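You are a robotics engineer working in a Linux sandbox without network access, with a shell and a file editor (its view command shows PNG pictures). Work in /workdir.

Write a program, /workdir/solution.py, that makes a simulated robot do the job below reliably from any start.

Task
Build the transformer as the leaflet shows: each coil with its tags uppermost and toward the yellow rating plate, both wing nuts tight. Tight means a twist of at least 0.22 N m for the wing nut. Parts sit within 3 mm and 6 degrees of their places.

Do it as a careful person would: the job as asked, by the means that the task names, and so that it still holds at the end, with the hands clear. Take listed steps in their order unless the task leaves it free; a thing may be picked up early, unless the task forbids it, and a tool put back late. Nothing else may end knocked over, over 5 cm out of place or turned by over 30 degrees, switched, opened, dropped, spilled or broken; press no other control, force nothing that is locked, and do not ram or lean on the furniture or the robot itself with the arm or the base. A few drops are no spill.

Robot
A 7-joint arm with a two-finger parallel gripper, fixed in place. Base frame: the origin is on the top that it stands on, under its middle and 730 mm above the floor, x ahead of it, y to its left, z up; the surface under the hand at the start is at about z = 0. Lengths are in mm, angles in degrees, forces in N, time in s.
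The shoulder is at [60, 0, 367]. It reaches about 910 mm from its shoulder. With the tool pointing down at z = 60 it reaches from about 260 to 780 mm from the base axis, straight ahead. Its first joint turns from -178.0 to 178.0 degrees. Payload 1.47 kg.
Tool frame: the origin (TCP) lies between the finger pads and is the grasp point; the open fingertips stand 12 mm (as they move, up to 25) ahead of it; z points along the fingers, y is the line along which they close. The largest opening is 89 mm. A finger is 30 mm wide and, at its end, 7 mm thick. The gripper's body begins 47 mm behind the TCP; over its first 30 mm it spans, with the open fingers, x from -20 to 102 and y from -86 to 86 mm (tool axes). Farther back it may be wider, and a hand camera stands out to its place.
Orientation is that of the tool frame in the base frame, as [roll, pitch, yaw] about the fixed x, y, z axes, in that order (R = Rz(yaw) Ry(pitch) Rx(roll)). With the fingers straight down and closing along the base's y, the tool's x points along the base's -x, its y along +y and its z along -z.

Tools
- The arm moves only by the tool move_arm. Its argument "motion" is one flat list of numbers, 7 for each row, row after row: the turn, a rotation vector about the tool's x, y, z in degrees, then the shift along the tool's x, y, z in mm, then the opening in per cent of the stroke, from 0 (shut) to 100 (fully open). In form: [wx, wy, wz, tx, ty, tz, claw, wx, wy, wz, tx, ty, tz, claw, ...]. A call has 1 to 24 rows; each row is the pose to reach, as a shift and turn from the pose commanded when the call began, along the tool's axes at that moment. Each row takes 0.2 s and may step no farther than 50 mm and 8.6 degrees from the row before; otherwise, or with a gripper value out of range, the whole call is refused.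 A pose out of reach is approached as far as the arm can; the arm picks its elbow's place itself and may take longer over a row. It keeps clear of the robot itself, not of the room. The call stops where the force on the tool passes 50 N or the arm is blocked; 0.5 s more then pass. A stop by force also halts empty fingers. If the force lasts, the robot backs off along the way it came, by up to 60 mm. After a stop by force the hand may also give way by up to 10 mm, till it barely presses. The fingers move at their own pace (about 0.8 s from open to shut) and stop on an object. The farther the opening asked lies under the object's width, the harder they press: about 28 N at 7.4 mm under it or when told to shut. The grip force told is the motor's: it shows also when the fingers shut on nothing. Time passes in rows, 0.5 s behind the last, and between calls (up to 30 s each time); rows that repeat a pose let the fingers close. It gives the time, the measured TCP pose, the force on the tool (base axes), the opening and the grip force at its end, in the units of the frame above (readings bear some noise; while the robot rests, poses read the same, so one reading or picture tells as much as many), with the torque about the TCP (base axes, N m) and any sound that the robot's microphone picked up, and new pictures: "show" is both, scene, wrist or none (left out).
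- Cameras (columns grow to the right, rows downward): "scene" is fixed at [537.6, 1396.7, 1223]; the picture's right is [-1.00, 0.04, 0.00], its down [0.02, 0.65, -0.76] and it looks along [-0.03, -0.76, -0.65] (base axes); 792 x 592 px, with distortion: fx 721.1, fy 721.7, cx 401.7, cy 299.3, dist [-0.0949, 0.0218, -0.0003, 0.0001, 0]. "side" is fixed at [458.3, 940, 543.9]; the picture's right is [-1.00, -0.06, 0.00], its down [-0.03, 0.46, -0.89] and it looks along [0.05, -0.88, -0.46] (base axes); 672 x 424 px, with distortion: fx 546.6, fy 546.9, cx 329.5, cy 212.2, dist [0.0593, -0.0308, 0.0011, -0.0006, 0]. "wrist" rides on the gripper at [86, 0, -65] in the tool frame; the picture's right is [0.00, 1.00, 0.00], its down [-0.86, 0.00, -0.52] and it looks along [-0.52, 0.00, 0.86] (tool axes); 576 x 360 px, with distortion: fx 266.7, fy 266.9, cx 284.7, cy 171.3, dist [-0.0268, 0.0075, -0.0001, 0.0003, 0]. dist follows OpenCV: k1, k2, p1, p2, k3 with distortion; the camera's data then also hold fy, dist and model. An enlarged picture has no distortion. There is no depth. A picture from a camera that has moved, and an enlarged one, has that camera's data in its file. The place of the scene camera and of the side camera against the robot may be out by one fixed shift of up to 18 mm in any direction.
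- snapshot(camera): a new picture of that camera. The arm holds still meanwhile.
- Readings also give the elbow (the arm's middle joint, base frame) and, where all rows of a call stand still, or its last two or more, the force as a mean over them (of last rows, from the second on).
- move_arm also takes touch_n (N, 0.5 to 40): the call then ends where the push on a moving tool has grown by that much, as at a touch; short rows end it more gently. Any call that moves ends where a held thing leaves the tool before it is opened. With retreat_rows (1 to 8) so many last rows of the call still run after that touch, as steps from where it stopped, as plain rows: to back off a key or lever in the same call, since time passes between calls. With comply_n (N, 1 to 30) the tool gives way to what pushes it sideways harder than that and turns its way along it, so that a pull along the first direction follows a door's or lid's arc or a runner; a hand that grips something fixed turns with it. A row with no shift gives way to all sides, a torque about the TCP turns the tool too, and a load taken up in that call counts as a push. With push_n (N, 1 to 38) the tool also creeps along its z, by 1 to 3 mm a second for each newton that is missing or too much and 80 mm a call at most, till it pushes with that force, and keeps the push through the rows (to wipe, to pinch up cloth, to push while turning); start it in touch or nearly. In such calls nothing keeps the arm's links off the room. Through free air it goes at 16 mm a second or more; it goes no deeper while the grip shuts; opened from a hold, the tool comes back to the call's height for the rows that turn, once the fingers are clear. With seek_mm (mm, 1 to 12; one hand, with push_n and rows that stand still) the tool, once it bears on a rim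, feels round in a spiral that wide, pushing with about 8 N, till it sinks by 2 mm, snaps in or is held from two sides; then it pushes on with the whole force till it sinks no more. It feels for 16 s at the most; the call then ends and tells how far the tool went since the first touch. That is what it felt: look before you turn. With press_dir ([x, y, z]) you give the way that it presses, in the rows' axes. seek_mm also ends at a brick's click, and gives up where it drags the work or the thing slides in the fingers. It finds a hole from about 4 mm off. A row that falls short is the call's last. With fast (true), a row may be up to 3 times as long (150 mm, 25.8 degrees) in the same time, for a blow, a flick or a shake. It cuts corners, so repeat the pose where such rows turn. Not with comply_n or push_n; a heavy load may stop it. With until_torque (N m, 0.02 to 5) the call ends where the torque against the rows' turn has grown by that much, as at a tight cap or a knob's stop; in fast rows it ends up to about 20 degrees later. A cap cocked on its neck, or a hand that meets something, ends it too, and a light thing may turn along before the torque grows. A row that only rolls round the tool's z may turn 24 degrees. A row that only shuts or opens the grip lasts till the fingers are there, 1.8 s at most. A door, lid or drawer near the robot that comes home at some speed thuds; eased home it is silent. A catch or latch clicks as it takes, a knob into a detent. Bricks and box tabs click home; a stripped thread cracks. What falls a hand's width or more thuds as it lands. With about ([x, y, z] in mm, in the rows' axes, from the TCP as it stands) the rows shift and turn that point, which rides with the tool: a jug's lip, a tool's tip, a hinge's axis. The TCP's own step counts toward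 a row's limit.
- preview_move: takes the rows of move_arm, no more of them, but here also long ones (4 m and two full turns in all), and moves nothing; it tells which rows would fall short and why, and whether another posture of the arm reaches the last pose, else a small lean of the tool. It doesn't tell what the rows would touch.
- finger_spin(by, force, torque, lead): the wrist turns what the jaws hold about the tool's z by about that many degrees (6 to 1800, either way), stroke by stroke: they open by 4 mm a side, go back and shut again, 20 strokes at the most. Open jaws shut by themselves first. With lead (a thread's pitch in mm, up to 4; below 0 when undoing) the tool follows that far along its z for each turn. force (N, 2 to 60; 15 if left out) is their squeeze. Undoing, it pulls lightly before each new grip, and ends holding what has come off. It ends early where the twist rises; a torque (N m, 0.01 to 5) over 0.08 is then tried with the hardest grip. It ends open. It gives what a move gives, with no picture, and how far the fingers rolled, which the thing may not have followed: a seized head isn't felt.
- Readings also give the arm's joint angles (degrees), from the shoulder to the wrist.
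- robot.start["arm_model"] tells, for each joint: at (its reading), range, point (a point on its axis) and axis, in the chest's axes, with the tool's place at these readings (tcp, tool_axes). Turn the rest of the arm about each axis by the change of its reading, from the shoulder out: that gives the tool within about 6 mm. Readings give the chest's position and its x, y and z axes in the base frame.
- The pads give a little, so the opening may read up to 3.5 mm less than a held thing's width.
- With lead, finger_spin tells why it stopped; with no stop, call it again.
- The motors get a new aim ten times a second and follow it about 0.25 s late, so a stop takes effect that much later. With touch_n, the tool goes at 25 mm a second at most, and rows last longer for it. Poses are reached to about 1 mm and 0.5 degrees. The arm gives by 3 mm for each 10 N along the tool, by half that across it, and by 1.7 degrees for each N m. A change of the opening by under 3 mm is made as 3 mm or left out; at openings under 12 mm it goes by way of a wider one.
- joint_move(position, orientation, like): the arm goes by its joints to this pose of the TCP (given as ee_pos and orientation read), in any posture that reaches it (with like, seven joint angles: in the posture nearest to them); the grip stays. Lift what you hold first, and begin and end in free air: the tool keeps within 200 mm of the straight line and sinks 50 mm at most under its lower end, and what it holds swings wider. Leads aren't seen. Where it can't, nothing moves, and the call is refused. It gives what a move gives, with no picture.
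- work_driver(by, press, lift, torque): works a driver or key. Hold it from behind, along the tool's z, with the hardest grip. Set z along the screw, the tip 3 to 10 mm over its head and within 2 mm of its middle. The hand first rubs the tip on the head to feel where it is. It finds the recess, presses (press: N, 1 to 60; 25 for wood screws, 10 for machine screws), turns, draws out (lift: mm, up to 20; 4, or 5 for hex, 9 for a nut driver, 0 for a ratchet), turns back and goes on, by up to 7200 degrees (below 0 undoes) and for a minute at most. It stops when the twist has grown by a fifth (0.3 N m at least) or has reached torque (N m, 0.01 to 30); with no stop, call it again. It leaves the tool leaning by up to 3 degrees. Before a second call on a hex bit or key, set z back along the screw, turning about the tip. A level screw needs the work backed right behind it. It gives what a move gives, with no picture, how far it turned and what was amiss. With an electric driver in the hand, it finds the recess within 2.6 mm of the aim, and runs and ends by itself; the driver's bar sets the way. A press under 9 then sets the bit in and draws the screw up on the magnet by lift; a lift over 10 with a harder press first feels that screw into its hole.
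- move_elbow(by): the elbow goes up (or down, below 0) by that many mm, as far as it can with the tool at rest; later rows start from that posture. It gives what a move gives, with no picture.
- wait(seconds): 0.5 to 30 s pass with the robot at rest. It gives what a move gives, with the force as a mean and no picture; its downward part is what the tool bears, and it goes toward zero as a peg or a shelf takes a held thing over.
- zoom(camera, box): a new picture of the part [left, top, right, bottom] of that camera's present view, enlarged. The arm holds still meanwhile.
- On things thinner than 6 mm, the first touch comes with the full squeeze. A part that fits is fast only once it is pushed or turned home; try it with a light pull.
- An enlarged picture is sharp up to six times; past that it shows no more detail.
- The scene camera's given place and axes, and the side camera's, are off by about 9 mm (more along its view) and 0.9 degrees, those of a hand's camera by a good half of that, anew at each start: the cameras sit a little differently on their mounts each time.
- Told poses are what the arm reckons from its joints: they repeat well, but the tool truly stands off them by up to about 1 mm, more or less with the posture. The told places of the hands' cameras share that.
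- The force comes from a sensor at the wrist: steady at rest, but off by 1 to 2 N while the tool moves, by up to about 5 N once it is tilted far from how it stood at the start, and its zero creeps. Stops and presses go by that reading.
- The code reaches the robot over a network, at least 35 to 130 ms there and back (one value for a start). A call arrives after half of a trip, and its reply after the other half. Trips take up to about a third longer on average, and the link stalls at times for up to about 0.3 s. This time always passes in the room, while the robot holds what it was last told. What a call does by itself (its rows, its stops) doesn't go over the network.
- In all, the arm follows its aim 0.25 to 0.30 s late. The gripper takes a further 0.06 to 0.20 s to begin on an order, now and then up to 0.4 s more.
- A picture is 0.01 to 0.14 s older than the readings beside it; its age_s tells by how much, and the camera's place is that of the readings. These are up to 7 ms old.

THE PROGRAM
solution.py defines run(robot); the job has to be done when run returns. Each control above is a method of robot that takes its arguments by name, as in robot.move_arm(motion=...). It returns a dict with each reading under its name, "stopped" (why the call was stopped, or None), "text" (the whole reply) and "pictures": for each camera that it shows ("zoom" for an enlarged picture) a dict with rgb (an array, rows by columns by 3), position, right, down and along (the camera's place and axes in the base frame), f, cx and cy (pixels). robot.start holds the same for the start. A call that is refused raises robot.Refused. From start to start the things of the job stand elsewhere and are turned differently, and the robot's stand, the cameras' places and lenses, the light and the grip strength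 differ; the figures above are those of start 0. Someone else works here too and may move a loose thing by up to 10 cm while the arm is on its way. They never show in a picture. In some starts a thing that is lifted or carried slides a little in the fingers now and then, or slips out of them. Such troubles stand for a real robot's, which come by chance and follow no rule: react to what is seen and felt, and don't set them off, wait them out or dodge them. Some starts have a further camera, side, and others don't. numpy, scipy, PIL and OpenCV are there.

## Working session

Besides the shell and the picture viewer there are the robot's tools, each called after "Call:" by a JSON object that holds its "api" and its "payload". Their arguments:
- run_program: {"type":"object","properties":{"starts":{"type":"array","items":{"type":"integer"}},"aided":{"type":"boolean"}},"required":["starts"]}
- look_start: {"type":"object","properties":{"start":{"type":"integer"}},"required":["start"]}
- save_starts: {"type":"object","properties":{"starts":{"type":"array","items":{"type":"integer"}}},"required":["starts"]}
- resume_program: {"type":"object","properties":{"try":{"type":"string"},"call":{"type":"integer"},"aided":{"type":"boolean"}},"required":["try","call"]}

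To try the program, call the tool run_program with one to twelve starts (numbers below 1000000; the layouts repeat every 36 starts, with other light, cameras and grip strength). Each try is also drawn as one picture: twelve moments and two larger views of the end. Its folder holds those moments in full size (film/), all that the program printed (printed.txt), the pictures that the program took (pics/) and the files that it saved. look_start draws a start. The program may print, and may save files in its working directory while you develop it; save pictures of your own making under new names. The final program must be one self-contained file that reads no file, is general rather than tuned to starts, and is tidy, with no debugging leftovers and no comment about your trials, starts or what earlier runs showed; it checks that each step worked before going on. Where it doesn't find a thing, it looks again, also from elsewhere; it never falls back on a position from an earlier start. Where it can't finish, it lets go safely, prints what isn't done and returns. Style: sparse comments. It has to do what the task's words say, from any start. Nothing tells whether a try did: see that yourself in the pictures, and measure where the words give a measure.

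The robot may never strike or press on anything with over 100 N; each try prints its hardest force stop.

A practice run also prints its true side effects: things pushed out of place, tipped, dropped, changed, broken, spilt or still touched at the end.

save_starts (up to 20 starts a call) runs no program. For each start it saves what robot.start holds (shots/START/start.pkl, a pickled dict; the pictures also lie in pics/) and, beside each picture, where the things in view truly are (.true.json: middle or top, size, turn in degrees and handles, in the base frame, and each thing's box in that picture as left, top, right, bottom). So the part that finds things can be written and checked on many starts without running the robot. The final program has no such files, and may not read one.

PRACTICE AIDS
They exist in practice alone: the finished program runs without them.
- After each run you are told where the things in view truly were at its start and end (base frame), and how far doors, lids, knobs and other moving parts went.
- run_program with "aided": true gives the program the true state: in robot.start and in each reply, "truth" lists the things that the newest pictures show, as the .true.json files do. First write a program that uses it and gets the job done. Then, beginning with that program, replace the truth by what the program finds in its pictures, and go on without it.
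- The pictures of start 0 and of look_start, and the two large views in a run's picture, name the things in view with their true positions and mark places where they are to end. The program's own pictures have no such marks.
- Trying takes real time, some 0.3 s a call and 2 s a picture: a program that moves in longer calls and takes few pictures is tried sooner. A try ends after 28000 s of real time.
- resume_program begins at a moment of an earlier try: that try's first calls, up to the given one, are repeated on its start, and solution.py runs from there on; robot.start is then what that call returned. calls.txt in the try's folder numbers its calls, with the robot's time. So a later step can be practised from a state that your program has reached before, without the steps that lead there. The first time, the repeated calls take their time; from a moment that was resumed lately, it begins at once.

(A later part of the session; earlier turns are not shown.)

```bash
cd /workdir && wc -l src/*.py && cat src/a_geom.py src/b_shapes.py
```

```text
  124 src/a_geom.py
  226 src/b_shapes.py
  261 src/c_vision.py
  108 src/d_kin.py
  121 src/e_arm.py
  109 src/f_kinds.py
  949 total
"""Builds the transformer: collars, coils, yoke, strap and wing nuts.

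Lengths are in mm, angles in degrees, poses are 4 x 4 matrices in the base frame.
Things are found by fitting their edge models to pictures of the wrist camera.
"""
import copy
import functools
import itertools
from dataclasses import dataclass

import cv2
import numpy as np
from numpy.lib.stride_tricks import sliding_window_view
from scipy.spatial import ConvexHull
from scipy.spatial.transform import Rotation

X, Y, Z = np.eye(3)


class Trouble(Exception):
    """A step didn't work."""


# ---------------------------------------------------------------- geometry

def rot(axis, degrees):
    """Rotation matrices about the x, y or z axis (0, 1, 2)."""
    a = np.radians(np.asarray(degrees, float))
    i, j = (axis + 1) % 3, (axis + 2) % 3
    R = np.zeros(a.shape + (3, 3))
    R[..., axis, axis] = 1
    R[..., i, i] = R[..., j, j] = np.cos(a)
    R[..., j, i] = np.sin(a)
    R[..., i, j] = -np.sin(a)
    return R


def pose(R=np.eye(3), p=(0, 0, 0)):
    T = np.zeros(np.shape(R)[:-2] + (4, 4))
    T[..., :3, :3], T[..., :3, 3], T[..., 3, 3] = R, p, 1
    return T


def shift(x=0, y=0, z=0):
    return pose(p=(x, y, z))


def turn(axis, degrees):
    return pose(rot(axis, degrees))


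def inverse(T):
    return np.linalg.inv(T)


def apply(T, points):
    """Moves points by one pose, or by each pose of a stack."""
    moved = np.asarray(points, float) @ np.swapaxes(T[..., :3, :3], -1, -2)
    return moved + (T[..., None, :3, 3] if np.ndim(points) > 1 else T[..., :3, 3])


def norm(v):
    return np.linalg.norm(v, axis=-1)


def unit(v):
    return np.asarray(v, float) / np.maximum(norm(v), 1e-9)[..., None]


def wrap(degrees):
    return (degrees + 180) % 360 - 180


def heading(v):
    return np.degrees(np.arctan2(v[1], v[0]))


def angle(a, b):
    return np.degrees(np.arccos(np.clip(unit(a) @ unit(b), -1, 1)))


def rotvec(R):
    return Rotation.from_matrix(R).as_rotvec(degrees=True)


def from_rotvec(v):
    return Rotation.from_rotvec(v, degrees=True).as_matrix()


def swing(a, b):
    """The least rotation that turns direction a to direction b."""
    axis = np.cross(a, b)
    return from_rotvec(angle(a, b) * unit(axis if norm(axis) > 1e-6 else np.roll(a, 1)))


def gap(A, B):
    """Distance and angle between two poses."""
    return norm(A[:3, 3] - B[:3, 3]), norm(rotvec(A[:3, :3].T @ B[:3, :3]))


def corners(lo, hi):
    return np.array(list(itertools.product(*zip(lo, hi))), float)


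def beyond(points, frames, halves):
    """Distances from each point to each box."""
    local = np.einsum('bji,abj->abi', frames[:, :3, :3], points[:, None] - frames[:, :3, 3])
    return norm(np.maximum(np.abs(local) - halves, 0))


def overlap(frames, halves, others, other_halves):
    """Whether any box of one set cuts any of the other, by separating axes."""
    i, k = np.nonzero(beyond(frames[:, :3, 3], others, other_halves) < norm(halves)[:, None])
    a, b, T = halves[i], other_halves[k], inverse(frames)[i] @ others[k]
    R, t, size = T[:, :3, :3], T[:, :3, 3], np.abs(T[:, :3, :3]) + 1e-6
    apart = (np.abs(t) > a + np.einsum('nik,nk->ni', size, b)).any(1)
    apart |= (np.abs(np.einsum('nik,ni->nk', R, t)) > b + np.einsum('nik,ni->nk', size, a)).any(1)
    p, q = [1, 2, 0], [2, 0, 1]
    reach = a[:, p, None] * size[:, q] + a[:, q, None] * size[:, p]
    reach += b[:, None, p] * size[:, :, q] + b[:, None, q] * size[:, :, p]
    apart |= (np.abs(t[:, q, None] * R[:, p] - t[:, p, None] * R[:, q]) > reach).any((1, 2))
    return not apart.all()


# ---------------------------------------------------------------- shapes

class Shape:
    """Convex solids, and sample points on the edges that show in a picture."""

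    def __init__(self, step=3.0):
        self.step = step
        self.vertices, self.hulls = np.zeros((0, 3)), []
        self.frames, self.halves = np.zeros((0, 4, 4)), np.zeros((0, 3))
        self.points, self.tangents, self.radii = np.zeros((0, 3)), np.zeros((0, 3)), np.zeros(0)

    def solid(self, vertices, frame=np.eye(4)):
        lo, hi = vertices.min(0), vertices.max(0)
        self.frames = np.r_[self.frames, [frame @ shift(*(lo + hi) / 2)]]
        self.halves = np.r_[self.halves, [(hi - lo) / 2]]
        vertices = apply(frame, vertices)
        self.vertices = np.r_[self.vertices, vertices]
        self.hulls.append(np.unique(ConvexHull(vertices).equations.round(4), axis=0).astype(np.float32))
        self.middle = (self.vertices.min(0) + self.vertices.max(0)) / 2
        self.radius = norm(self.vertices - self.middle).max()

    def block(self, x, y, z, frame=np.eye(4)):
        self.solid(corners(*zip(x, y, z)), frame)

    def samples(self, points, tangents, radius=0):
        self.points = np.r_[self.points, points]
        self.tangents = np.r_[self.tangents, np.broadcast_to(tangents, points.shape)]
        self.radii = np.r_[self.radii, np.full(len(points), radius)]

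    def line(self, a, b, radius=0):
        a, b = np.array(a, float), np.array(b, float)
        n = int(norm(b - a) / self.step + 0.51)
        self.samples(a + np.outer((np.arange(n) + 0.5) / max(n, 1), b - a), unit(b - a), radius)

    def loop(self, points):
        for a, b in zip(points, np.roll(points, -1, 0)):
            self.line(a, b)

    def rectangle(self, x, y, z):
        self.loop([(x[0], y[0], z), (x[1], y[0], z), (x[1], y[1], z), (x[0], y[1], z)])

    def circle(self, x, radius, z, n=12):
        rays = rot(2, np.arange(n) * 360 / n) @ X
        self.samples((x, 0, z) + radius * rays, np.cross(Z, rays))

    def prism(self, base, rise):
        base = np.array(base, float)
        self.solid(np.r_[base, base + rise])
        self.loop(base)
        self.loop(base + rise)
        for point in base:
            self.line(point, point + rise)

    def box(self, x, y, z):
        self.prism([(x[i], y[k], z[0]) for i, k in ((0, 0), (1, 0), (1, 1), (0, 1))],
                   Z * (z[1] - z[0]))

    def tube(self, x, radius, z):
        ring = x * X + radius * rot(2, np.arange(0, 360, 30)) @ X
        self.solid(np.r_[ring + z[0] * Z, ring + z[1] * Z])
        for side in (-radius, radius):
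            self.line((x, 0, z[0]), (x, 0, z[1]), side)

    def thinned(self, count):
        sparse = copy.copy(self)
        keep = np.unique(np.linspace(0, len(self.points) - 1, count).astype(int))
        sparse.points, sparse.tangents, sparse.radii = self.points[keep], self.tangents[keep], self.radii[keep]
        return sparse

    def outline(self, eyes):
        """The sample points; those of a tube go to its flanks as each eye sees them."""
        return self.points + self.radii[:, None] * unit(np.cross(Z, eyes[:, None] - self.points))

    def hides(self, eyes, points, inset):
        """Whether a solid, shrunk by the inset, stands between each eye and its points."""
        hidden = np.zeros(points.shape[:-1], bool)
        eyes, points = eyes[:, None].astype(np.float32), points.astype(np.float32)
        for planes in self.hulls:
            start, end = (np.tensordot(planes[:, :3], v, (1, 2)) for v in (points, eyes))
            fall = start - end
            t = (start + planes[:, 3, None, None] + inset) / np.where(fall, fall, 1e-9)
            hidden |= np.where(fall >= 0, t, 0).max(0) < np.where(fall < 0, t, 1).min(0)
        return hidden


def span(half, middle=0):
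    return middle - half, middle + half


LEGS = (-36, 36)
CLAMP_TOP, LEG_TOP, STUD_TOP, BOARD_TOP = 34, 105, 141, 9


def core_shape():
    s = Shape(4)
    s.box(span(79.4), span(54.6), (0, 7.7))
    s.rectangle(span(36.3), (-51.9, -23.7), 8.1)
    s.block(span(36), span(12.5), (0, CLAMP_TOP - 1))
    for side, x in zip((-1, 1), LEGS):
        s.box(span(61.5), span(1.95, 14.45 * side), (7.7, CLAMP_TOP))
        s.box(span(12.5, x), span(12.5), (7.7, LEG_TOP - 1.5))
        s.rectangle(span(11, x), span(11), LEG_TOP)
        s.tube(x, 3, (LEG_TOP, STUD_TOP - 1))
        s.circle(x, 2, STUD_TOP, 6)
    return s


def collar_shape():
    s = Shape(2.5)
    s.box(span(23.8), span(23.8), (0, 6))
    s.rectangle(span(14.25), span(14.25), 6)
    return s


def coil_shape(height, band):
    s = Shape(2.5)
    s.box(span(25), span(25), (0, 2.2))
    s.box(span(25), span(25), (height - 2.2, height))
    s.box(span(24.3), span(24.3), span(band, height / 2))
    s.block(span(23), span(23), (1, height - 1))
    for z in (0, height):
        s.rectangle(span(13.05), span(13.05), z)
    for x in (-19, 19):
        s.box(span(4, x), (-29.1, -25), (height - 4.8, height - 0.3))
        s.box(span(2.8, x), (-36.1, -29.1), (height - 2.7, height - 1.9))
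    return s


def yoke_shape():
    s = Shape(2.5)
    s.box(span(48.5), span(12.5), (0, 24))
    for x, z in itertools.product(LEGS, (0, 24)):
        s.circle(x, 3.45, z)
    return s


def strap_shape():
    s = Shape(2.5)
    s.block(span(56), span(15), (0, 4.5))
    for side, z in itertools.product((-1, 1), (0, 4.5)):
        s.circle(36 * side, 3.4, z)
        s.line((-52, 15 * side, z), (52, 15 * side, z))
        s.line((56 * side, -11, z), (56 * side, 11, z))
    return s


def nut_shape():
    s = Shape(1.2)
    s.tube(0, 7.5, (0, 9.6))
    for z in (0, 9.6):
        s.circle(0, 7.5, z, 32)
        s.circle(0, 3.3, z, 16)
    wing = ((5.5, 2), (17, 9), (19, 18.5), (12, 21), (5.5, 9.8))
    for side in (-1, 1):
        s.prism([(side * x, -1.7, z) for x, z in wing], 3.4 * Y)
    return s


def board_shape(side):
    """A board with its two collar stands and its peg; the one at +x also has the strap's rests."""
    s = Shape(8)
    s.box(span(130), span(110), (0, BOARD_TOP))
    for x in (-85, -5):
        s.block(span(17, side * x), span(17, -45), (0, 15.5))
        s.block(span(10, side * x), span(10, -45), (0, 20))
    s.block(span(2.5, side * 85), span(2.5, -65), (0, 19))
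    for y in (19, 61) if side > 0 else ():
        s.block(span(20, 85), span(3.5, y), (0, 17))
    return s


def leaflet_shape():
    s = Shape(10)
    sheet = shift(y=-96) @ turn(0, 61.5)
    s.block(span(210), (0, 300), (-6, 0), sheet)
    s.block(span(210), span(96), (0, 5))
    s.loop(apply(sheet, [(-210, 0, 0), (210, 0, 0), (210, 300, 0), (-210, 300, 0)]))
    return s


def room_shape():
    """The wall and its shelf, in the frame of the core."""
    s = Shape()
    s.block(span(900), (410, 500), (0, 1200))
    s.block(span(900), (190, 500), (610, 1200))
    return s


def stand_shape():
    """The robot's own stand."""
    s = Shape()
    s.block(span(138), (-125, 220), (60, 102))
    s.block(span(110), span(110), (0, 60))
    for yaw in (0, 45):
        s.block(span(48), span(48), (100, 400), shift(60) @ turn(2, yaw))
    s.block(span(40, -100), span(40, 180), (100, 1200))
    return s


def fingertip(width):
    """How far the fingertips stand ahead of the TCP at this opening."""
    return np.sqrt(55 ** 2 - (width / 2 - 8.94) ** 2) - 30.04


@functools.lru_cache(None)
def finger_shape(width):
    s = Shape()
    y, z = width / 2, fingertip(width)
    finger = ((15, 0, 7, -40, 0), (8.5, 7, 13, -40, -6), (14, -2, 17, -54, -36),
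              (7, 13, 30, -68, -44), (6, 25, 42, -92, -55))
    for (half, inner, outer, back, front), side in itertools.product(finger, (-1, 1)):
        s.block(span(half), (side * (y + inner), side * (y + outer)), (z + back, z + front))
    return s


@functools.lru_cache(None)
def hand_shape(width):
    s = copy.deepcopy(finger_shape(width))
    s.block(span(23), span(52), (-77, -45))
    s.block(span(38), span(57), (-160, -75))
    s.block((-54, -25), span(18), (-128, -77))
    s.block((68, 111), span(19), (-99, -56))
    s.block((30, 85), span(9), (-128, -73))
    return s
```

```bash
cd /workdir && cat src/c_vision.py src/f_kinds.py
```

```text
# ---------------------------------------------------------------- vision

DIRECTIONS = 12


class Edges:
    """Gradients of a picture's log colours, at a coarser scale."""

    def __init__(self, rgb, shrink):
        small = cv2.resize(rgb.astype(np.float32), None, fx=1 / shrink, fy=1 / shrink,
                           interpolation=cv2.INTER_AREA)
        small = np.log(cv2.GaussianBlur(small, (0, 0), 0.8) + 20)
        self.x, self.y = cv2.Sobel(small, -1, 1, 0) / 8, cv2.Sobel(small, -1, 0, 1) / 8
        self.size = np.hypot(norm(self.x), norm(self.y))
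        self.shrink, self.faint = shrink, max(0.018, 2.5 * float(np.quantile(self.size, 0.4)))

    def cells(self, pixels):
        return (pixels + 0.5) / self.shrink - 0.5

    def strength(self, response):
        """From 0 for none to 1 for a clear edge."""
        square = np.maximum(response, 0) ** 2
        return square / (square + self.faint ** 2)

    def profiles(self, pixels, normals, steps):
        """The response to edges along a line across each pixel."""
        probes = (self.cells(pixels)[:, None] + steps[:, None] * normals[:, None]).astype(np.float32)
        x, y = (cv2.remap(g, probes, None, cv2.INTER_LINEAR) for g in (self.x, self.y))
        nx, ny = normals.T[:, :, None, None]
        return norm(x * nx + y * ny) - norm(x * ny - y * nx)

    def maps(self):
        """For each direction, how near each cell is to such an edge, from 0 to 100."""
        maps = []
        for a in np.arange(DIRECTIONS) * np.pi / DIRECTIONS:
            c, s = np.float32(np.cos(a)), np.float32(np.sin(a))
            found = self.strength(norm(self.x * c + self.y * s) - 1.5 * norm(self.x * s - self.y * c))
            maps.append(65 * cv2.GaussianBlur(cv2.dilate(found, None), (0, 0), 0.8) + 35 * found)
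        return np.array(maps).astype(np.uint8)


class Picture:
    """An undistorted picture of the wrist camera."""

    def __init__(self, data, arm):
        self.rgb, self.focal = data['rgb'], data['f']
        self.centre = np.array([data['cx'], data['cy']])
        self.arm, self.tool, self.joints = arm, arm.tool, arm.joints
        self.covers = [(finger_shape(round(arm.width)), arm.tool)]
        self.levels = {}

    @property
    def camera(self):
        return self.tool @ self.arm.mount

    def project(self, points):
        seen = apply(inverse(self.camera), points)
        return self.centre + self.focal * seen[..., :2] / np.maximum(seen[..., 2:], 1)

    def rays(self, pixels):
        flat = (pixels - self.centre) / self.focal
        return np.concatenate([flat, np.ones_like(flat[..., :1])], -1) @ self.camera[:3, :3].T

    def locate(self, pixels, height):
        """Where the pixels' rays meet level planes."""
        eye, rays = self.camera[:3, 3], self.rays(pixels)
        return eye + rays * ((height - eye[2]) / np.minimum(rays[..., 2], -0.05))[..., None]

    def grain(self, point):
        """The size of a pixel at a point."""
        return max(apply(inverse(self.camera), point)[2], 1) / self.focal

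    def inside(self, pixels):
        return ((pixels > 3) & (pixels < np.array(self.rgb.shape[1::-1]) - 4)).all(-1)

    def edges(self, grain, point):
        """The edges at a scale whose cells are about this large at a point."""
        level = max(round(3 * np.log2(grain / self.grain(point))), 0)
        if level not in self.levels:
            self.levels[level] = Edges(self.rgb, 2 ** (level / 3))
        return self.levels[level]

    def uncovered(self, points, others=(), margin=1):
        shown = self.inside(self.project(points))
        for shape, T in (*self.covers, *others):
            back = inverse(T)
            eye = apply(back, self.camera[None, :3, 3])
            shown &= ~shape.hides(eye, apply(back, points.reshape(1, -1, 3)), -margin).reshape(shown.shape)
        return shown

    def tint(self, points):
        """Logs of red over green and of blue over green at the points that are in view."""
        pixels = self.project(points[self.uncovered(points)]).round().astype(int)
        colours = np.log(self.rgb[pixels[:, 1], pixels[:, 0]] + 5.0)
        return (colours[:, ::2] - colours[:, 1:2]).T

    def outline(self, shape, poses):
        """A shape's edge points at each pose, their pixels and normals, and which face the eye."""
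        eyes = apply(inverse(poses), self.camera[:3, 3])
        local = shape.outline(eyes)
        points = apply(poses, local)
        pixels = self.project(points)
        along = unit(self.project(apply(poses, local + 0.1 * shape.tangents)) - pixels)
        slant = np.abs((unit(local - eyes[:, None]) * shape.tangents).sum(-1))
        shown = (slant < 0.97) & ~shape.hides(eyes, local, 0.2)
        return points, pixels, along[..., ::-1] * (-1, 1), shown

    def visible(self, shape, T, others):
        points, pixels, normals, shown = (v[0] for v in self.outline(shape, T[None]))
        shown &= self.uncovered(points, others)
        return points[shown], pixels[shown], normals[shown]

    def measure(self, shape, T, reach, others=()):
        """Finds the nearest edge for each model point.

        Gives the points, the normals of the planes through the eye and those edges, and
        the edges' strengths.
        """
        points, pixels, normals = self.visible(shape, T, others)
        if not len(points):
            return points, points, np.zeros(0)
        edges = self.edges(max(reach / 7, 0.2), points.mean(0))
        limit = max(reach / self.grain(points.mean(0)) / edges.shrink, 2)
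        steps = np.arange(-int(limit) - 1, int(limit) + 2)
        response = edges.profiles(pixels, normals, steps)
        before, here, after = response[:, :-2], response[:, 1:-1], response[:, 2:]
        peaks = (here > before) & (here >= after)
        offsets = steps[1:-1] + peaks * (before - after) / np.minimum(before - 2 * here + after, -1e-9) / 2
        strengths = peaks * edges.strength(here) * np.exp(-2 * (offsets / limit) ** 2)
        best = np.arange(len(points)), strengths.argmax(1)
        pixels = pixels + edges.shrink * offsets[best][:, None] * normals
        planes = np.cross(self.rays(pixels), self.rays(pixels + normals[:, ::-1] * (-1, 1)))
        return points, unit(planes), strengths[best]

    def evidence(self, shape, T, others=()):
        """The length of a pose's edges that the picture bears out, and their length in view."""
        points, pixels, normals = self.visible(shape, T, others)
        if not len(points):
            return np.zeros(2)
        grain, edges = self.grain(points.mean(0)), self.edges(0.3, points.mean(0))
        response = edges.profiles(pixels, normals, np.arange(-6, 7))
        here = response[:, 5:8].max(1)
        found = edges.strength(here) * np.clip(here / np.maximum(response[:, 3:10].max(1), 1e-6), 0, 1) ** 2
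        apart = pixels[:, None] - pixels
        across = np.abs((apart * normals).sum(-1)) / edges.shrink
        twins = np.maximum(1 - norm(apart) * grain / shape.step, 0) * (across < 2) * (normals @ normals.T) ** 4
        lengths = shape.step / twins.sum(1)
        return np.array([found @ lengths, lengths.sum()])

    def sweep(self, shape, poses, reach, grain, others=()):
        """Slides the outline of each pose over the picture; gives the best places and scores."""
        middles = apply(poses, shape.middle)
        edges = self.edges(grain, middles.mean(0))
        m = int(reach / self.grain(middles.mean(0)) / edges.shrink) + 1
        maps = np.pad(edges.maps, ((0, 0), (m, m + 1), (m, m + 1)))
        windows = sliding_window_view(maps, (2 * m + 1, 2 * m + 1), axis=(1, 2))
        points, pixels, normals, shown = self.outline(shape.thinned(260), poses)
        shown &= self.uncovered(points, others)
        bins = np.round(heading(np.moveaxis(normals, -1, 0)) * DIRECTIONS / 180).astype(int) % DIRECTIONS
        cells = edges.cells(pixels).round().astype(int)
        scores, slides = np.zeros(len(poses)), np.zeros((len(poses), 2))
        for i, use in enumerate(shown):
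            sums = windows[bins[i, use], cells[i, use, 1], cells[i, use, 0]].sum(0, np.uint16)
            scores[i] = sums.max() / 100 / (use.sum() + 15)
            slides[i] = np.unravel_index(sums.argmax(), sums.shape)[::-1]
        moved = poses.copy()
        pixels = self.project(middles) + (slides - m) * edges.shrink
        moved[:, :3, 3] += self.locate(pixels, middles[:, 2]) - middles
        return moved, scores

    def peaks(self, values, apart, count):
        """The pixels where a map of the picture is highest, best first."""
        rows, columns = np.nonzero((values == cv2.dilate(values, np.ones((apart, apart)))) & (values > 0))
        return np.c_[columns, rows][np.argsort(-values[rows, columns])[:count]].astype(float)

    def yellow_spots(self):
        red, green, blue = np.log(cv2.GaussianBlur(self.rgb.astype(np.float32), (0, 0), 3) + 15).transpose(2, 0, 1)
        return self.locate(self.peaks(green - blue - 1.5 * np.abs(red - green) - 0.1, 25, 8), 8)

    def busy_spots(self, known):
        """Places where edges run in several directions, and no known thing hides the bench."""
        height, width = self.rgb.shape[:2]
        grid = np.stack(np.meshgrid(np.arange(1.5, width, 4), np.arange(1.5, height, 4)), -1)
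        free = self.uncovered(self.locate(grid, BOARD_TOP + 6), known, 4).astype(np.float32)
        free = cv2.resize(cv2.erode(free, None), None, fx=4, fy=4)[:height, :width]
        edges = self.edges(0.01, self.locate(self.centre, 0))
        weight = free * edges.strength(edges.size / 1.5) / (edges.size + 1e-6) ** 2
        xx, xy, yy = (cv2.GaussianBlur((a * b).sum(-1) * weight, (0, 0), 6)
                      for a, b in itertools.combinations_with_replacement((edges.x, edges.y), 2))
        lesser = (xx + yy - np.hypot(xx - yy, 2 * xy)) / 2
        return self.locate(self.peaks(lesser - 0.025, 21, 40), BOARD_TOP + 6)


def nudged(T, about, change):
    """A pose turned about a point by change[:3] (radians), then shifted by change[3:6]."""
    return shift(*(about + change[3:6])) @ pose(from_rotvec(np.degrees(change[:3]))) @ shift(*-about) @ T


def weights(picture, point, strengths, misses, reach):
    grain = picture.grain(point)
    return strengths / (0.4 + grain) ** 2 / (1 + (misses / (0.3 * reach + grain / 2)) ** 2)


def fit(shape, T, pictures, slack, others=(), reaches=(4, 3, 2, 1.5, 1, 1), axes=np.eye(3)):
    """Refines a pose. The slack tells how far it may turn and shift along the axes.

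    The last picture sets the place; the others may be off a little with the arm's posture.
    """
    first, count = T, len(pictures)
    drift = [min(0.03 + 0.03 * norm((p.joints - pictures[-1].joints)[:6]), 1) for p in pictures]
    stiffness = np.diag(np.r_[np.radians(slack[:3]), slack[3:], np.repeat(drift, 3)] ** -2.0)
    for part in (np.s_[:3, :3], np.s_[3:6, 3:6]):
        stiffness[part] = axes @ stiffness[part] @ axes.T
    offsets = np.zeros((count, 3))
    for reach in reaches:
        middle = apply(T, shape.middle)
        strayed = np.r_[np.radians(rotvec(T[:3, :3] @ first[:3, :3].T)),
                        middle - apply(first, shape.middle), offsets.ravel()]
        normal, pull = stiffness.copy(), -stiffness @ strayed
        for k, picture in enumerate(pictures):
            points, planes, strengths = picture.measure(shape, shift(*offsets[k]) @ T, reach, others)
            misses = ((points - picture.camera[:3, 3]) * planes).sum(1)
            J = np.c_[np.cross(points - middle, planes), planes, np.kron(np.eye(count)[k], planes)]
            weighted = J.T * weights(picture, middle, strengths, misses, reach)
            normal += weighted @ J
            pull -= weighted @ misses
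        change = np.linalg.solve(normal, pull)
        T, offsets = nudged(T, middle, change), offsets + change[6:].reshape(-1, 3)
    return T


def calibrate(arm, shape, pictures, poses):
    """Finds how the camera sits on the hand from views of a thing that stands level on the bench.

    The poses are the thing's as each picture alone has it; gives its true pose.
    """
    T = shift(*np.mean(poses, 0)[:2, 3]) @ turn(2, heading(poses[-1][:3, 0]))
    slack = np.r_[np.radians((0.1, 0.1, 9)), 99, 99, 0.2, np.radians((0.6, 0.6, 0.5)), 6, 6, 6]
    stiffness, told = slack ** -2.0, arm.mount
    for reach in (2, 3, 2, 2, 1.5, 1.5, 1, 1, 1):
        off = inverse(told) @ arm.mount
        strayed = np.r_[np.radians(rotvec(swing(Z, T[:3, 2]))), 0, 0, T[2, 3],
                        np.radians(rotvec(off[:3, :3])), off[:3, 3]]
        normal, pull = np.diag(stiffness), -stiffness * strayed
        for picture, seen in zip(pictures, poses):
            points, planes, strengths = picture.measure(shape, seen, reach)
            R, eye = picture.camera[:3, :3], picture.camera[:3, 3]
            trust = weights(picture, T[:3, 3], strengths, ((points - eye) * planes).sum(1), reach)
            points = apply(T @ inverse(seen), points)
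            J = np.c_[np.cross(points - T[:3, 3], planes), planes,
                      -np.cross(points - eye, planes) @ R, -planes @ R]
            normal += (J.T * trust) @ J
            pull -= (J.T * trust) @ ((points - eye) * planes).sum(1)
        change = np.linalg.solve(normal, pull)
        T = nudged(T, T[:3, 3], change[:6])
        arm.mount = arm.mount @ nudged(np.eye(4), np.zeros(3), change[6:])
        poses = [T] * len(pictures)
    return T


# ---------------------------------------------------------------- the things

def ring(half, z):
    return np.array([(x, y, z) for x in (-half, 0, half) for y in (-half, 0, half) if x or y], float)


def leaning(tilt, bearings, up=Z):
    """Rests that lean off the one with this side up, as (side up, turn after which it repeats)."""
    return [(swing(Z, up) @ rot(2, bearing) @ rot(1, tilt) @ Z, 360) for bearing in bearings]


@dataclass(eq=False)
class Kind:
    name: str
    shape: Shape
    count: int
    rests: list
    paint: np.ndarray
    painted: object

    def poses(self, place):
        """The ways in which it may lie at a place: for each rest, its turns."""
        step = min(260 / self.shape.radius, 12)
        for up, period in self.rests:
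            R = swing(up, Z)
            T = pose(R, -R @ self.shape.middle)
            T[2, 3] -= apply(T, self.shape.vertices)[:, 2].min()
            yaws = np.linspace(0, period, int(period / step) + 1, endpoint=False)
            yield shift(*place) @ turn(2, yaws) @ T


def coil_kind(name, height, band, painted):
    rests = [(up, 360) for up in (Z, -Z, X, -X, -Y)] + leaning(13, range(0, 360, 45))
    paint = np.r_[ring(24.3, height / 2 - 2.5), ring(24.3, height / 2 + 2.5)]
    return Kind(name, coil_shape(height, band), 2, rests, paint, painted)


COLLAR = Kind('collar', collar_shape(), 4, [(Z, 90), *leaning(13, (0, 45))],
              np.r_[ring(17, 6), ring(21, 6)], lambda red, blue: red + blue / 2 > 0.22)
YELLOW = coil_kind('yellow coil', 30, 6.5, lambda red, blue: (red > -0.05) & (blue < -0.55))
GREEN = coil_kind('green coil', 24, 5.4, lambda red, blue: red < -0.08)
STRAP = Kind('strap', strap_shape(), 1, [(Z, 180), *leaning(7, [0]), *leaning(18, [90])],
             ring(9, 4.5) * (3, 1, 1), lambda red, blue: blue - red > -0.08)
YOKE = Kind('yoke', yoke_shape(), 1,
            [(Z, 180), (Y, 180), (X, 180), *leaning(11, [0]), *leaning(18, [90]),
             *leaning(11, [0], Y), *leaning(18, [90], Y)],
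            np.concatenate([ring(12.5, z) * (2.5, 1, 1) for z in (0, 12, 24)]),
            lambda red, blue: (red > -0.06) & (red < 0.25) & (blue - red < 0))
NUT = Kind('wing nut', nut_shape(), 2,
           [(Z, 180), (-Z, 180), (Y, 360), *leaning(22, range(0, 360, 45), Y), *leaning(22, (0, 90))],
           np.array([(x, y, z) for x, z in ((-14, 14), (14, 14), (-11, 10), (11, 10)) for y in (-1.7, 1.7)]),
           lambda red, blue: (red < 0.4) & (blue > -0.7))
KINDS = (COLLAR, YELLOW, GREEN, STRAP, YOKE, NUT)
CORE, LEAFLET, ROOM, STAND = core_shape(), leaflet_shape(), room_shape(), stand_shape()
BOARDS = {side: board_shape(side) for side in (-1, 1)}


@dataclass(eq=False)
class Thing:
    kind: Kind
    pose: np.ndarray
    pictures: list = ()
    merit: float = 0
    share: float = 0

    @property
    def middle(self):
        return apply(self.pose, self.kind.shape.middle)

    @property
    def body(self):
        return self.kind.shape, self.pose


def judge(shape, T, pictures, others=()):
    """A pose's merit (edges borne out against edges missed), and the share that is borne out."""
    found, length = sum(picture.evidence(shape, T, others) for picture in pictures)
    return (found - 0.4 * length) / len(pictures), found / (length + 20)


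def painted_share(kind, T, pictures):
    votes = []
    for picture in pictures:
        facing = ~kind.shape.hides(apply(inverse(T), picture.camera[None, :3, 3]), kind.paint[None], 0.5)[0]
        votes.append(kind.painted(*picture.tint(apply(T, kind.paint[facing]))))
    votes = np.concatenate(votes)
    return (votes.sum() + 0.5) / (len(votes) + 1)


def assess(kind, T, pictures, others, slack=(12, 12, 12, 10, 10, 6)):
    T = fit(kind.shape, T, pictures, slack, others)
    merit, share = judge(kind.shape, T, pictures, others)
    return Thing(kind, T, pictures, merit * min(0.3 + painted_share(kind, T, pictures), 1), share)


def identify(kinds, place, reach, pictures, others, guesses=()):
    """The thing about a place that explains the pictures best; the last one is searched."""
    found = [assess(thing.kind, thing.pose, pictures, others) for thing in guesses]
    for kind in kinds:
        rests = list(kind.poses(place))
        grain = 0.7 if kind is NUT else 1.2
        poses, scores = pictures[-1].sweep(kind.shape, np.concatenate(rests), reach, grain, others)
        groups = np.split(np.arange(len(poses)), np.cumsum([len(rest) for rest in rests])[:-1])
        bests = sorted((group[scores[group].argmax()] for group in groups), key=lambda i: -scores[i])
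        found += [assess(kind, poses[i], pictures, others) for i in bests[:5]
                  if scores[i] > max(0.45, scores.max() - 0.12)]
    return max(found, key=lambda thing: thing.merit, default=None)
```

```bash
cd /workdir && cat src/d_kin.py src/e_arm.py
```

```text
# ---------------------------------------------------------------- kinematics

SHOULDER = np.array([60, 0, 367.0])
UPPER_ARM = np.array([52.5, 0, 293])
FOREARM = np.array([-77.5, 0, 342.5])
WRIST_TO_TCP = np.array([-76, 0, 246.9])
JOINT_LOW = np.array([-175, -116, -175, -3, -175, -95, -175])
JOINT_HIGH = np.array([175, 118, 175, 181, 175, 178, 175])
BALL = 54


def forward(q):
    """The tool's poses at these joint angles, and the middles of balls that cover the arm."""
    q = np.asarray(q, float)
    R3 = rot(2, q[..., 0]) @ rot(1, q[..., 1]) @ rot(2, q[..., 2])
    R4 = R3 @ rot(1, q[..., 3])
    R5 = R4 @ rot(2, q[..., 4])
    R6 = R5 @ rot(1, q[..., 5])
    elbow = SHOULDER + R3 @ UPPER_ARM
    wrist = elbow + R4 @ FOREARM
    balls = [elbow + R3 @ (0, y, 0) for y in (-45, 45)]
    balls += [elbow + R4 @ (-77.5, 0, z) for z in (90, 170, 250)]
    balls += [wrist + R5 @ (0, y, 0) for y in (-40, 40)]
    balls += [wrist + R6 @ (-76, 0, z) for z in (10, 70)]
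    return pose(R6 @ rot(2, q[..., 6] + 180), wrist + R6 @ WRIST_TO_TCP), np.stack(balls, -2)


def solutions(tool):
    """Joint angles that reach a pose, sampled over the last joint."""
    q7 = np.arange(-168, 169, 3.0)
    R6 = tool[:3, :3] @ rot(2, -q7 - 180)
    reach = tool[:3, 3] - R6 @ WRIST_TO_TCP - SHOULDER
    a, b = norm(UPPER_ARM), norm(FOREARM)
    cosine = (norm(reach) ** 2 - a * a - b * b) / (2 * a * b)
    q4 = np.degrees(np.arccos(np.clip(cosine, -1, 1))) + angle(UPPER_ARM, FOREARM)
    reach4 = rot(1, -q4) @ UPPER_ARM + FOREARM
    reach6 = np.einsum('nji,nj->ni', R6, reach)
    sine = -reach6[:, 1] / reach4[:, 0]
    real = (np.abs(cosine) < 0.985) & (np.abs(sine) < 0.97)
    q4, q7, R6, reach4, reach6, sine = (v[real] for v in (q4, q7, R6, reach4, reach6, sine))
    found = []
    for q5 in (np.degrees(np.arcsin(sine)), wrap(180 - np.degrees(np.arcsin(sine)))):
        q6 = wrap(heading((reach4[:, 2], reach4[:, 0] * np.cos(np.radians(q5))))
                  - heading((reach6[:, 2], reach6[:, 0])))
        R3 = R6 @ rot(1, -q6) @ rot(2, -q5) @ rot(1, -q4)
        q1, q3 = heading((R3[:, 0, 2], R3[:, 1, 2])), heading((-R3[:, 2, 0], R3[:, 2, 1]))
        q2 = np.degrees(np.arccos(np.clip(R3[:, 2, 2], -1, 1)))
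        found += [np.c_[q1, q2, q3, q4, q5, q6, q7],
                  np.c_[wrap(q1 + 180), -q2, wrap(q3 + 180), q4, q5, q6, q7]]
    q = np.concatenate(found)
    return q[((q > JOINT_LOW + 6) & (q < JOINT_HIGH - 6)).all(1)]


def strain(q):
    """How awkward postures are: near a joint's limit, twisted, or with the elbow low."""
    room = np.minimum(q - JOINT_LOW, JOINT_HIGH - q)
    elbow = (rot(1, q[:, 1]) @ rot(2, q[:, 2]) @ UPPER_ARM)[:, 2]
    return (10 * np.maximum(18 - room, 0).sum(1) + 0.5 * (297 - elbow)
            + 0.6 * np.abs(q[:, 2]) + 0.3 * np.abs(q[:, 4]))


def nearest(tool, joints):
    """The posture at a pose that is nearest to the given one, or None if all are far from it."""
    q = solutions(tool)
    far = norm(q - joints)
    return q[far.argmin()] if len(q) and far.min() < 70 else None


def raised(joints):
    """Some postures above the given one, drawn inward or outward."""
    tool = forward(joints)[0]
    inward = unit((SHOULDER - tool[:3, 3]) * (1, 1, 0))
    moves = ((70, 0), (70, 70), (150, 0), (150, 90), (150, -60), (240, 0), (240, 150), (0, 130))
    found = (nearest(shift(*(min(rise, 340 - tool[2, 3]) * Z + pull * inward)) @ tool, joints)
             for rise, pull in moves)
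    return [q for q in found if q is not None]


class Space:
    """What the robot has to keep clear of: (shape, pose, margin) for each obstacle."""

    def __init__(self, obstacles):
        self.frames = np.concatenate([T @ shape.frames for shape, T, _ in obstacles])
        self.halves = np.concatenate([shape.halves + margin for shape, _, margin in obstacles])

    def blocks(self, shape, poses, margin=0):
        frames = poses[..., None, :, :] @ shape.frames
        halves = shape.halves + np.broadcast_to(margin, poses.shape[:-2])[..., None, None]
        return overlap(frames.reshape(-1, 4, 4), halves.reshape(-1, 3), self.frames, self.halves)

    def admits(self, q, margin=10):
        balls = forward(q)[1]
        room = beyond(balls.reshape(-1, 3), self.frames, self.halves).min(1)
        return room.reshape(balls.shape[:-1]).min(-1) > BALL + margin

    def posture(self, tool, joints, also=()):
        """An easy posture at a pose, from which the arm can also go on to the other poses."""
        q = solutions(tool)
        if not len(q):
            return None
        q = q[self.admits(q)]
        for best in q[np.argsort(strain(q) + 0.1 * np.abs(q - joints).sum(1))][:24:6]:
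            further = [nearest(other, best) for other in also]
            if all(p is not None and self.admits(p) for p in further):
                return best
        return None


# ---------------------------------------------------------------- the arm

FULL_WIDTH = 88.8
CAMERA = pose(rot(1, -31.2) @ rot(2, 90), (86.4, 0, -64.3))


def viewpoint(point, bearing, lean, distance):
    """The tool's pose at which the camera, on the side of the bearing, looks at a point."""
    R = rot(2, bearing) @ rot(1, -lean) @ rot(0, 180)
    return pose(R, point - R @ apply(CAMERA, distance * Z))


class Arm:
    def __init__(self, robot):
        self.robot = robot
        self.mount = CAMERA
        self.opening = FULL_WIDTH
        self.load = None
        self.note(robot.start)

    def note(self, reply):
        R = Rotation.from_euler('xyz', reply['orientation'], degrees=True).as_matrix()
        self.tool = pose(R, reply['ee_pos'])
        self.joints = np.array(reply['joint angles'], float)
        self.force, self.moment = np.array(reply['force']), np.array(reply['moment'])
        self.width = reply['width']
        return reply.get('stopped')

    def rows(self, steps, **options):
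        """Runs rows of (turn, shift); tells why they were stopped, if they were."""
        claw = np.clip(100 * self.opening / FULL_WIDTH, 0, 100)
        motion = [float(v) for step in steps for v in (*step, claw)]
        return self.note(self.robot.move_arm(motion=motion, **options))

    def jaws(self, opening):
        self.opening = opening
        self.rows([np.zeros(6)] * 2)

    def glide(self, goal, step=25, **options):
        """Moves in a straight line; tells whether it got there."""
        way = inverse(self.tool) @ goal
        way = np.r_[rotvec(way[:3, :3]), way[:3, 3]]
        n = int(min(max(norm(way[:3]) / 6, norm(way[3:]) / step) + 1, 24))
        stopped = self.rows(np.outer(np.arange(1, n + 1) / n, way), **options)
        distance, turned = gap(self.tool, goal)
        return not stopped and distance < 3 and turned < 2

    def blocked(self, space, tools, margin):
        if space.blocks(hand_shape(round(self.width)), tools, margin):
            return True
        return self.load is not None and space.blocks(self.load[0], tools @ self.load[1], margin)

    def is_free(self, space, a, b, ends, margin):
        """Whether the even way between two postures is free; less room will do near the ends."""
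        q = np.linspace(a, b, int(norm(b - a) / 1.8) + 3)
        tools = forward(q)[0]
        path = tools[:, :3, 3]
        if norm(np.cross(path - path[0], unit(path[-1] - path[0]))).max() > 130:
            return False
        if path[:, 2].min() < min(path[0, 2], path[-1, 2]) - 30:
            return False
        margins = np.minimum(2 * norm(q[:, None] - ends).min(1) - 5, margin)
        return space.admits(q, margins).all() and not self.blocked(space, tools, margins)

    def route(self, space, goal):
        """The quickest free way to a posture, by way of higher ones if need be."""
        ends = np.array([self.joints, goal])
        bearings = [heading(tool[:3, 3] - SHOULDER) for tool in forward(ends)[0]]
        rests = [np.array([bearing, -15, 0, 140, 0, 55, ends[:, 6].mean()])
                 for bearing in np.linspace(*bearings, 3)]
        stages = [[(), *((tuple(q),) for q in stage)]
                  for stage in (raised(ends[0]), rests, raised(ends[1]))]
        ways = [(tuple(ends[0]), *a, *b, *c, tuple(goal)) for a, b, c in itertools.product(*stages)]
        ways.sort(key=lambda way: (40 + np.abs(np.diff(way, axis=0)).max(1)).sum())
        for margin in (22, 8):
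            free = functools.lru_cache(None)(
                lambda a, b: self.is_free(space, np.array(a), np.array(b), ends, margin))
            for way in ways:
                if all(map(free, way, way[1:])):
                    return np.array(way[1:])
        return None

    def follow(self, route):
        for q in route:
            tool = forward(q)[0]
            angles = Rotation.from_matrix(tool[:3, :3]).as_euler('xyz', degrees=True)
            try:
                stopped = self.note(self.robot.joint_move(
                    position=tool[:3, 3].tolist(), orientation=angles.tolist(), like=q.tolist()))
            except self.robot.Refused:
                return False
            if stopped or gap(self.tool, tool)[0] > 8:
                return False
        return True

    def travel(self, space, tool, also=()):
        """Goes to a pose by a free way; tells whether it got there."""
        goal = None if self.blocked(space, tool, 0) else space.posture(tool, self.joints, also)
        route = None if goal is None else self.route(space, goal)
        return route is not None and self.follow(route)

    def unwind(self):
        """Turns the last joint to its middle and brings the elbow up, in free air."""
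        if abs(self.joints[2]) > 40:
            self.follow([np.r_[self.joints[:6], 0]])
            self.note(self.robot.move_elbow(by=200))

    def picture(self, points=None):
        """A picture of the wrist camera, enlarged about these points."""
        size = np.array([576, 360])
        low, high = np.zeros(2), size
        if points is not None:
            seen = apply(inverse(self.tool @ self.mount), points)
            pixels = (284.7, 171.3) + 266.7 * seen[:, :2] / np.maximum(seen[:, 2:], 20)
            extent = size * np.clip((np.ptp(pixels, axis=0) / size).max(), 1 / 6, 1)
            low = np.clip((pixels.min(0) + pixels.max(0) - extent) / 2, 0, size - extent)
            high = low + extent
        reply = self.robot.zoom(camera='wrist', box=[int(round(v)) for v in (*low, *high)])
        return Picture(reply['pictures']['zoom'], self)
```

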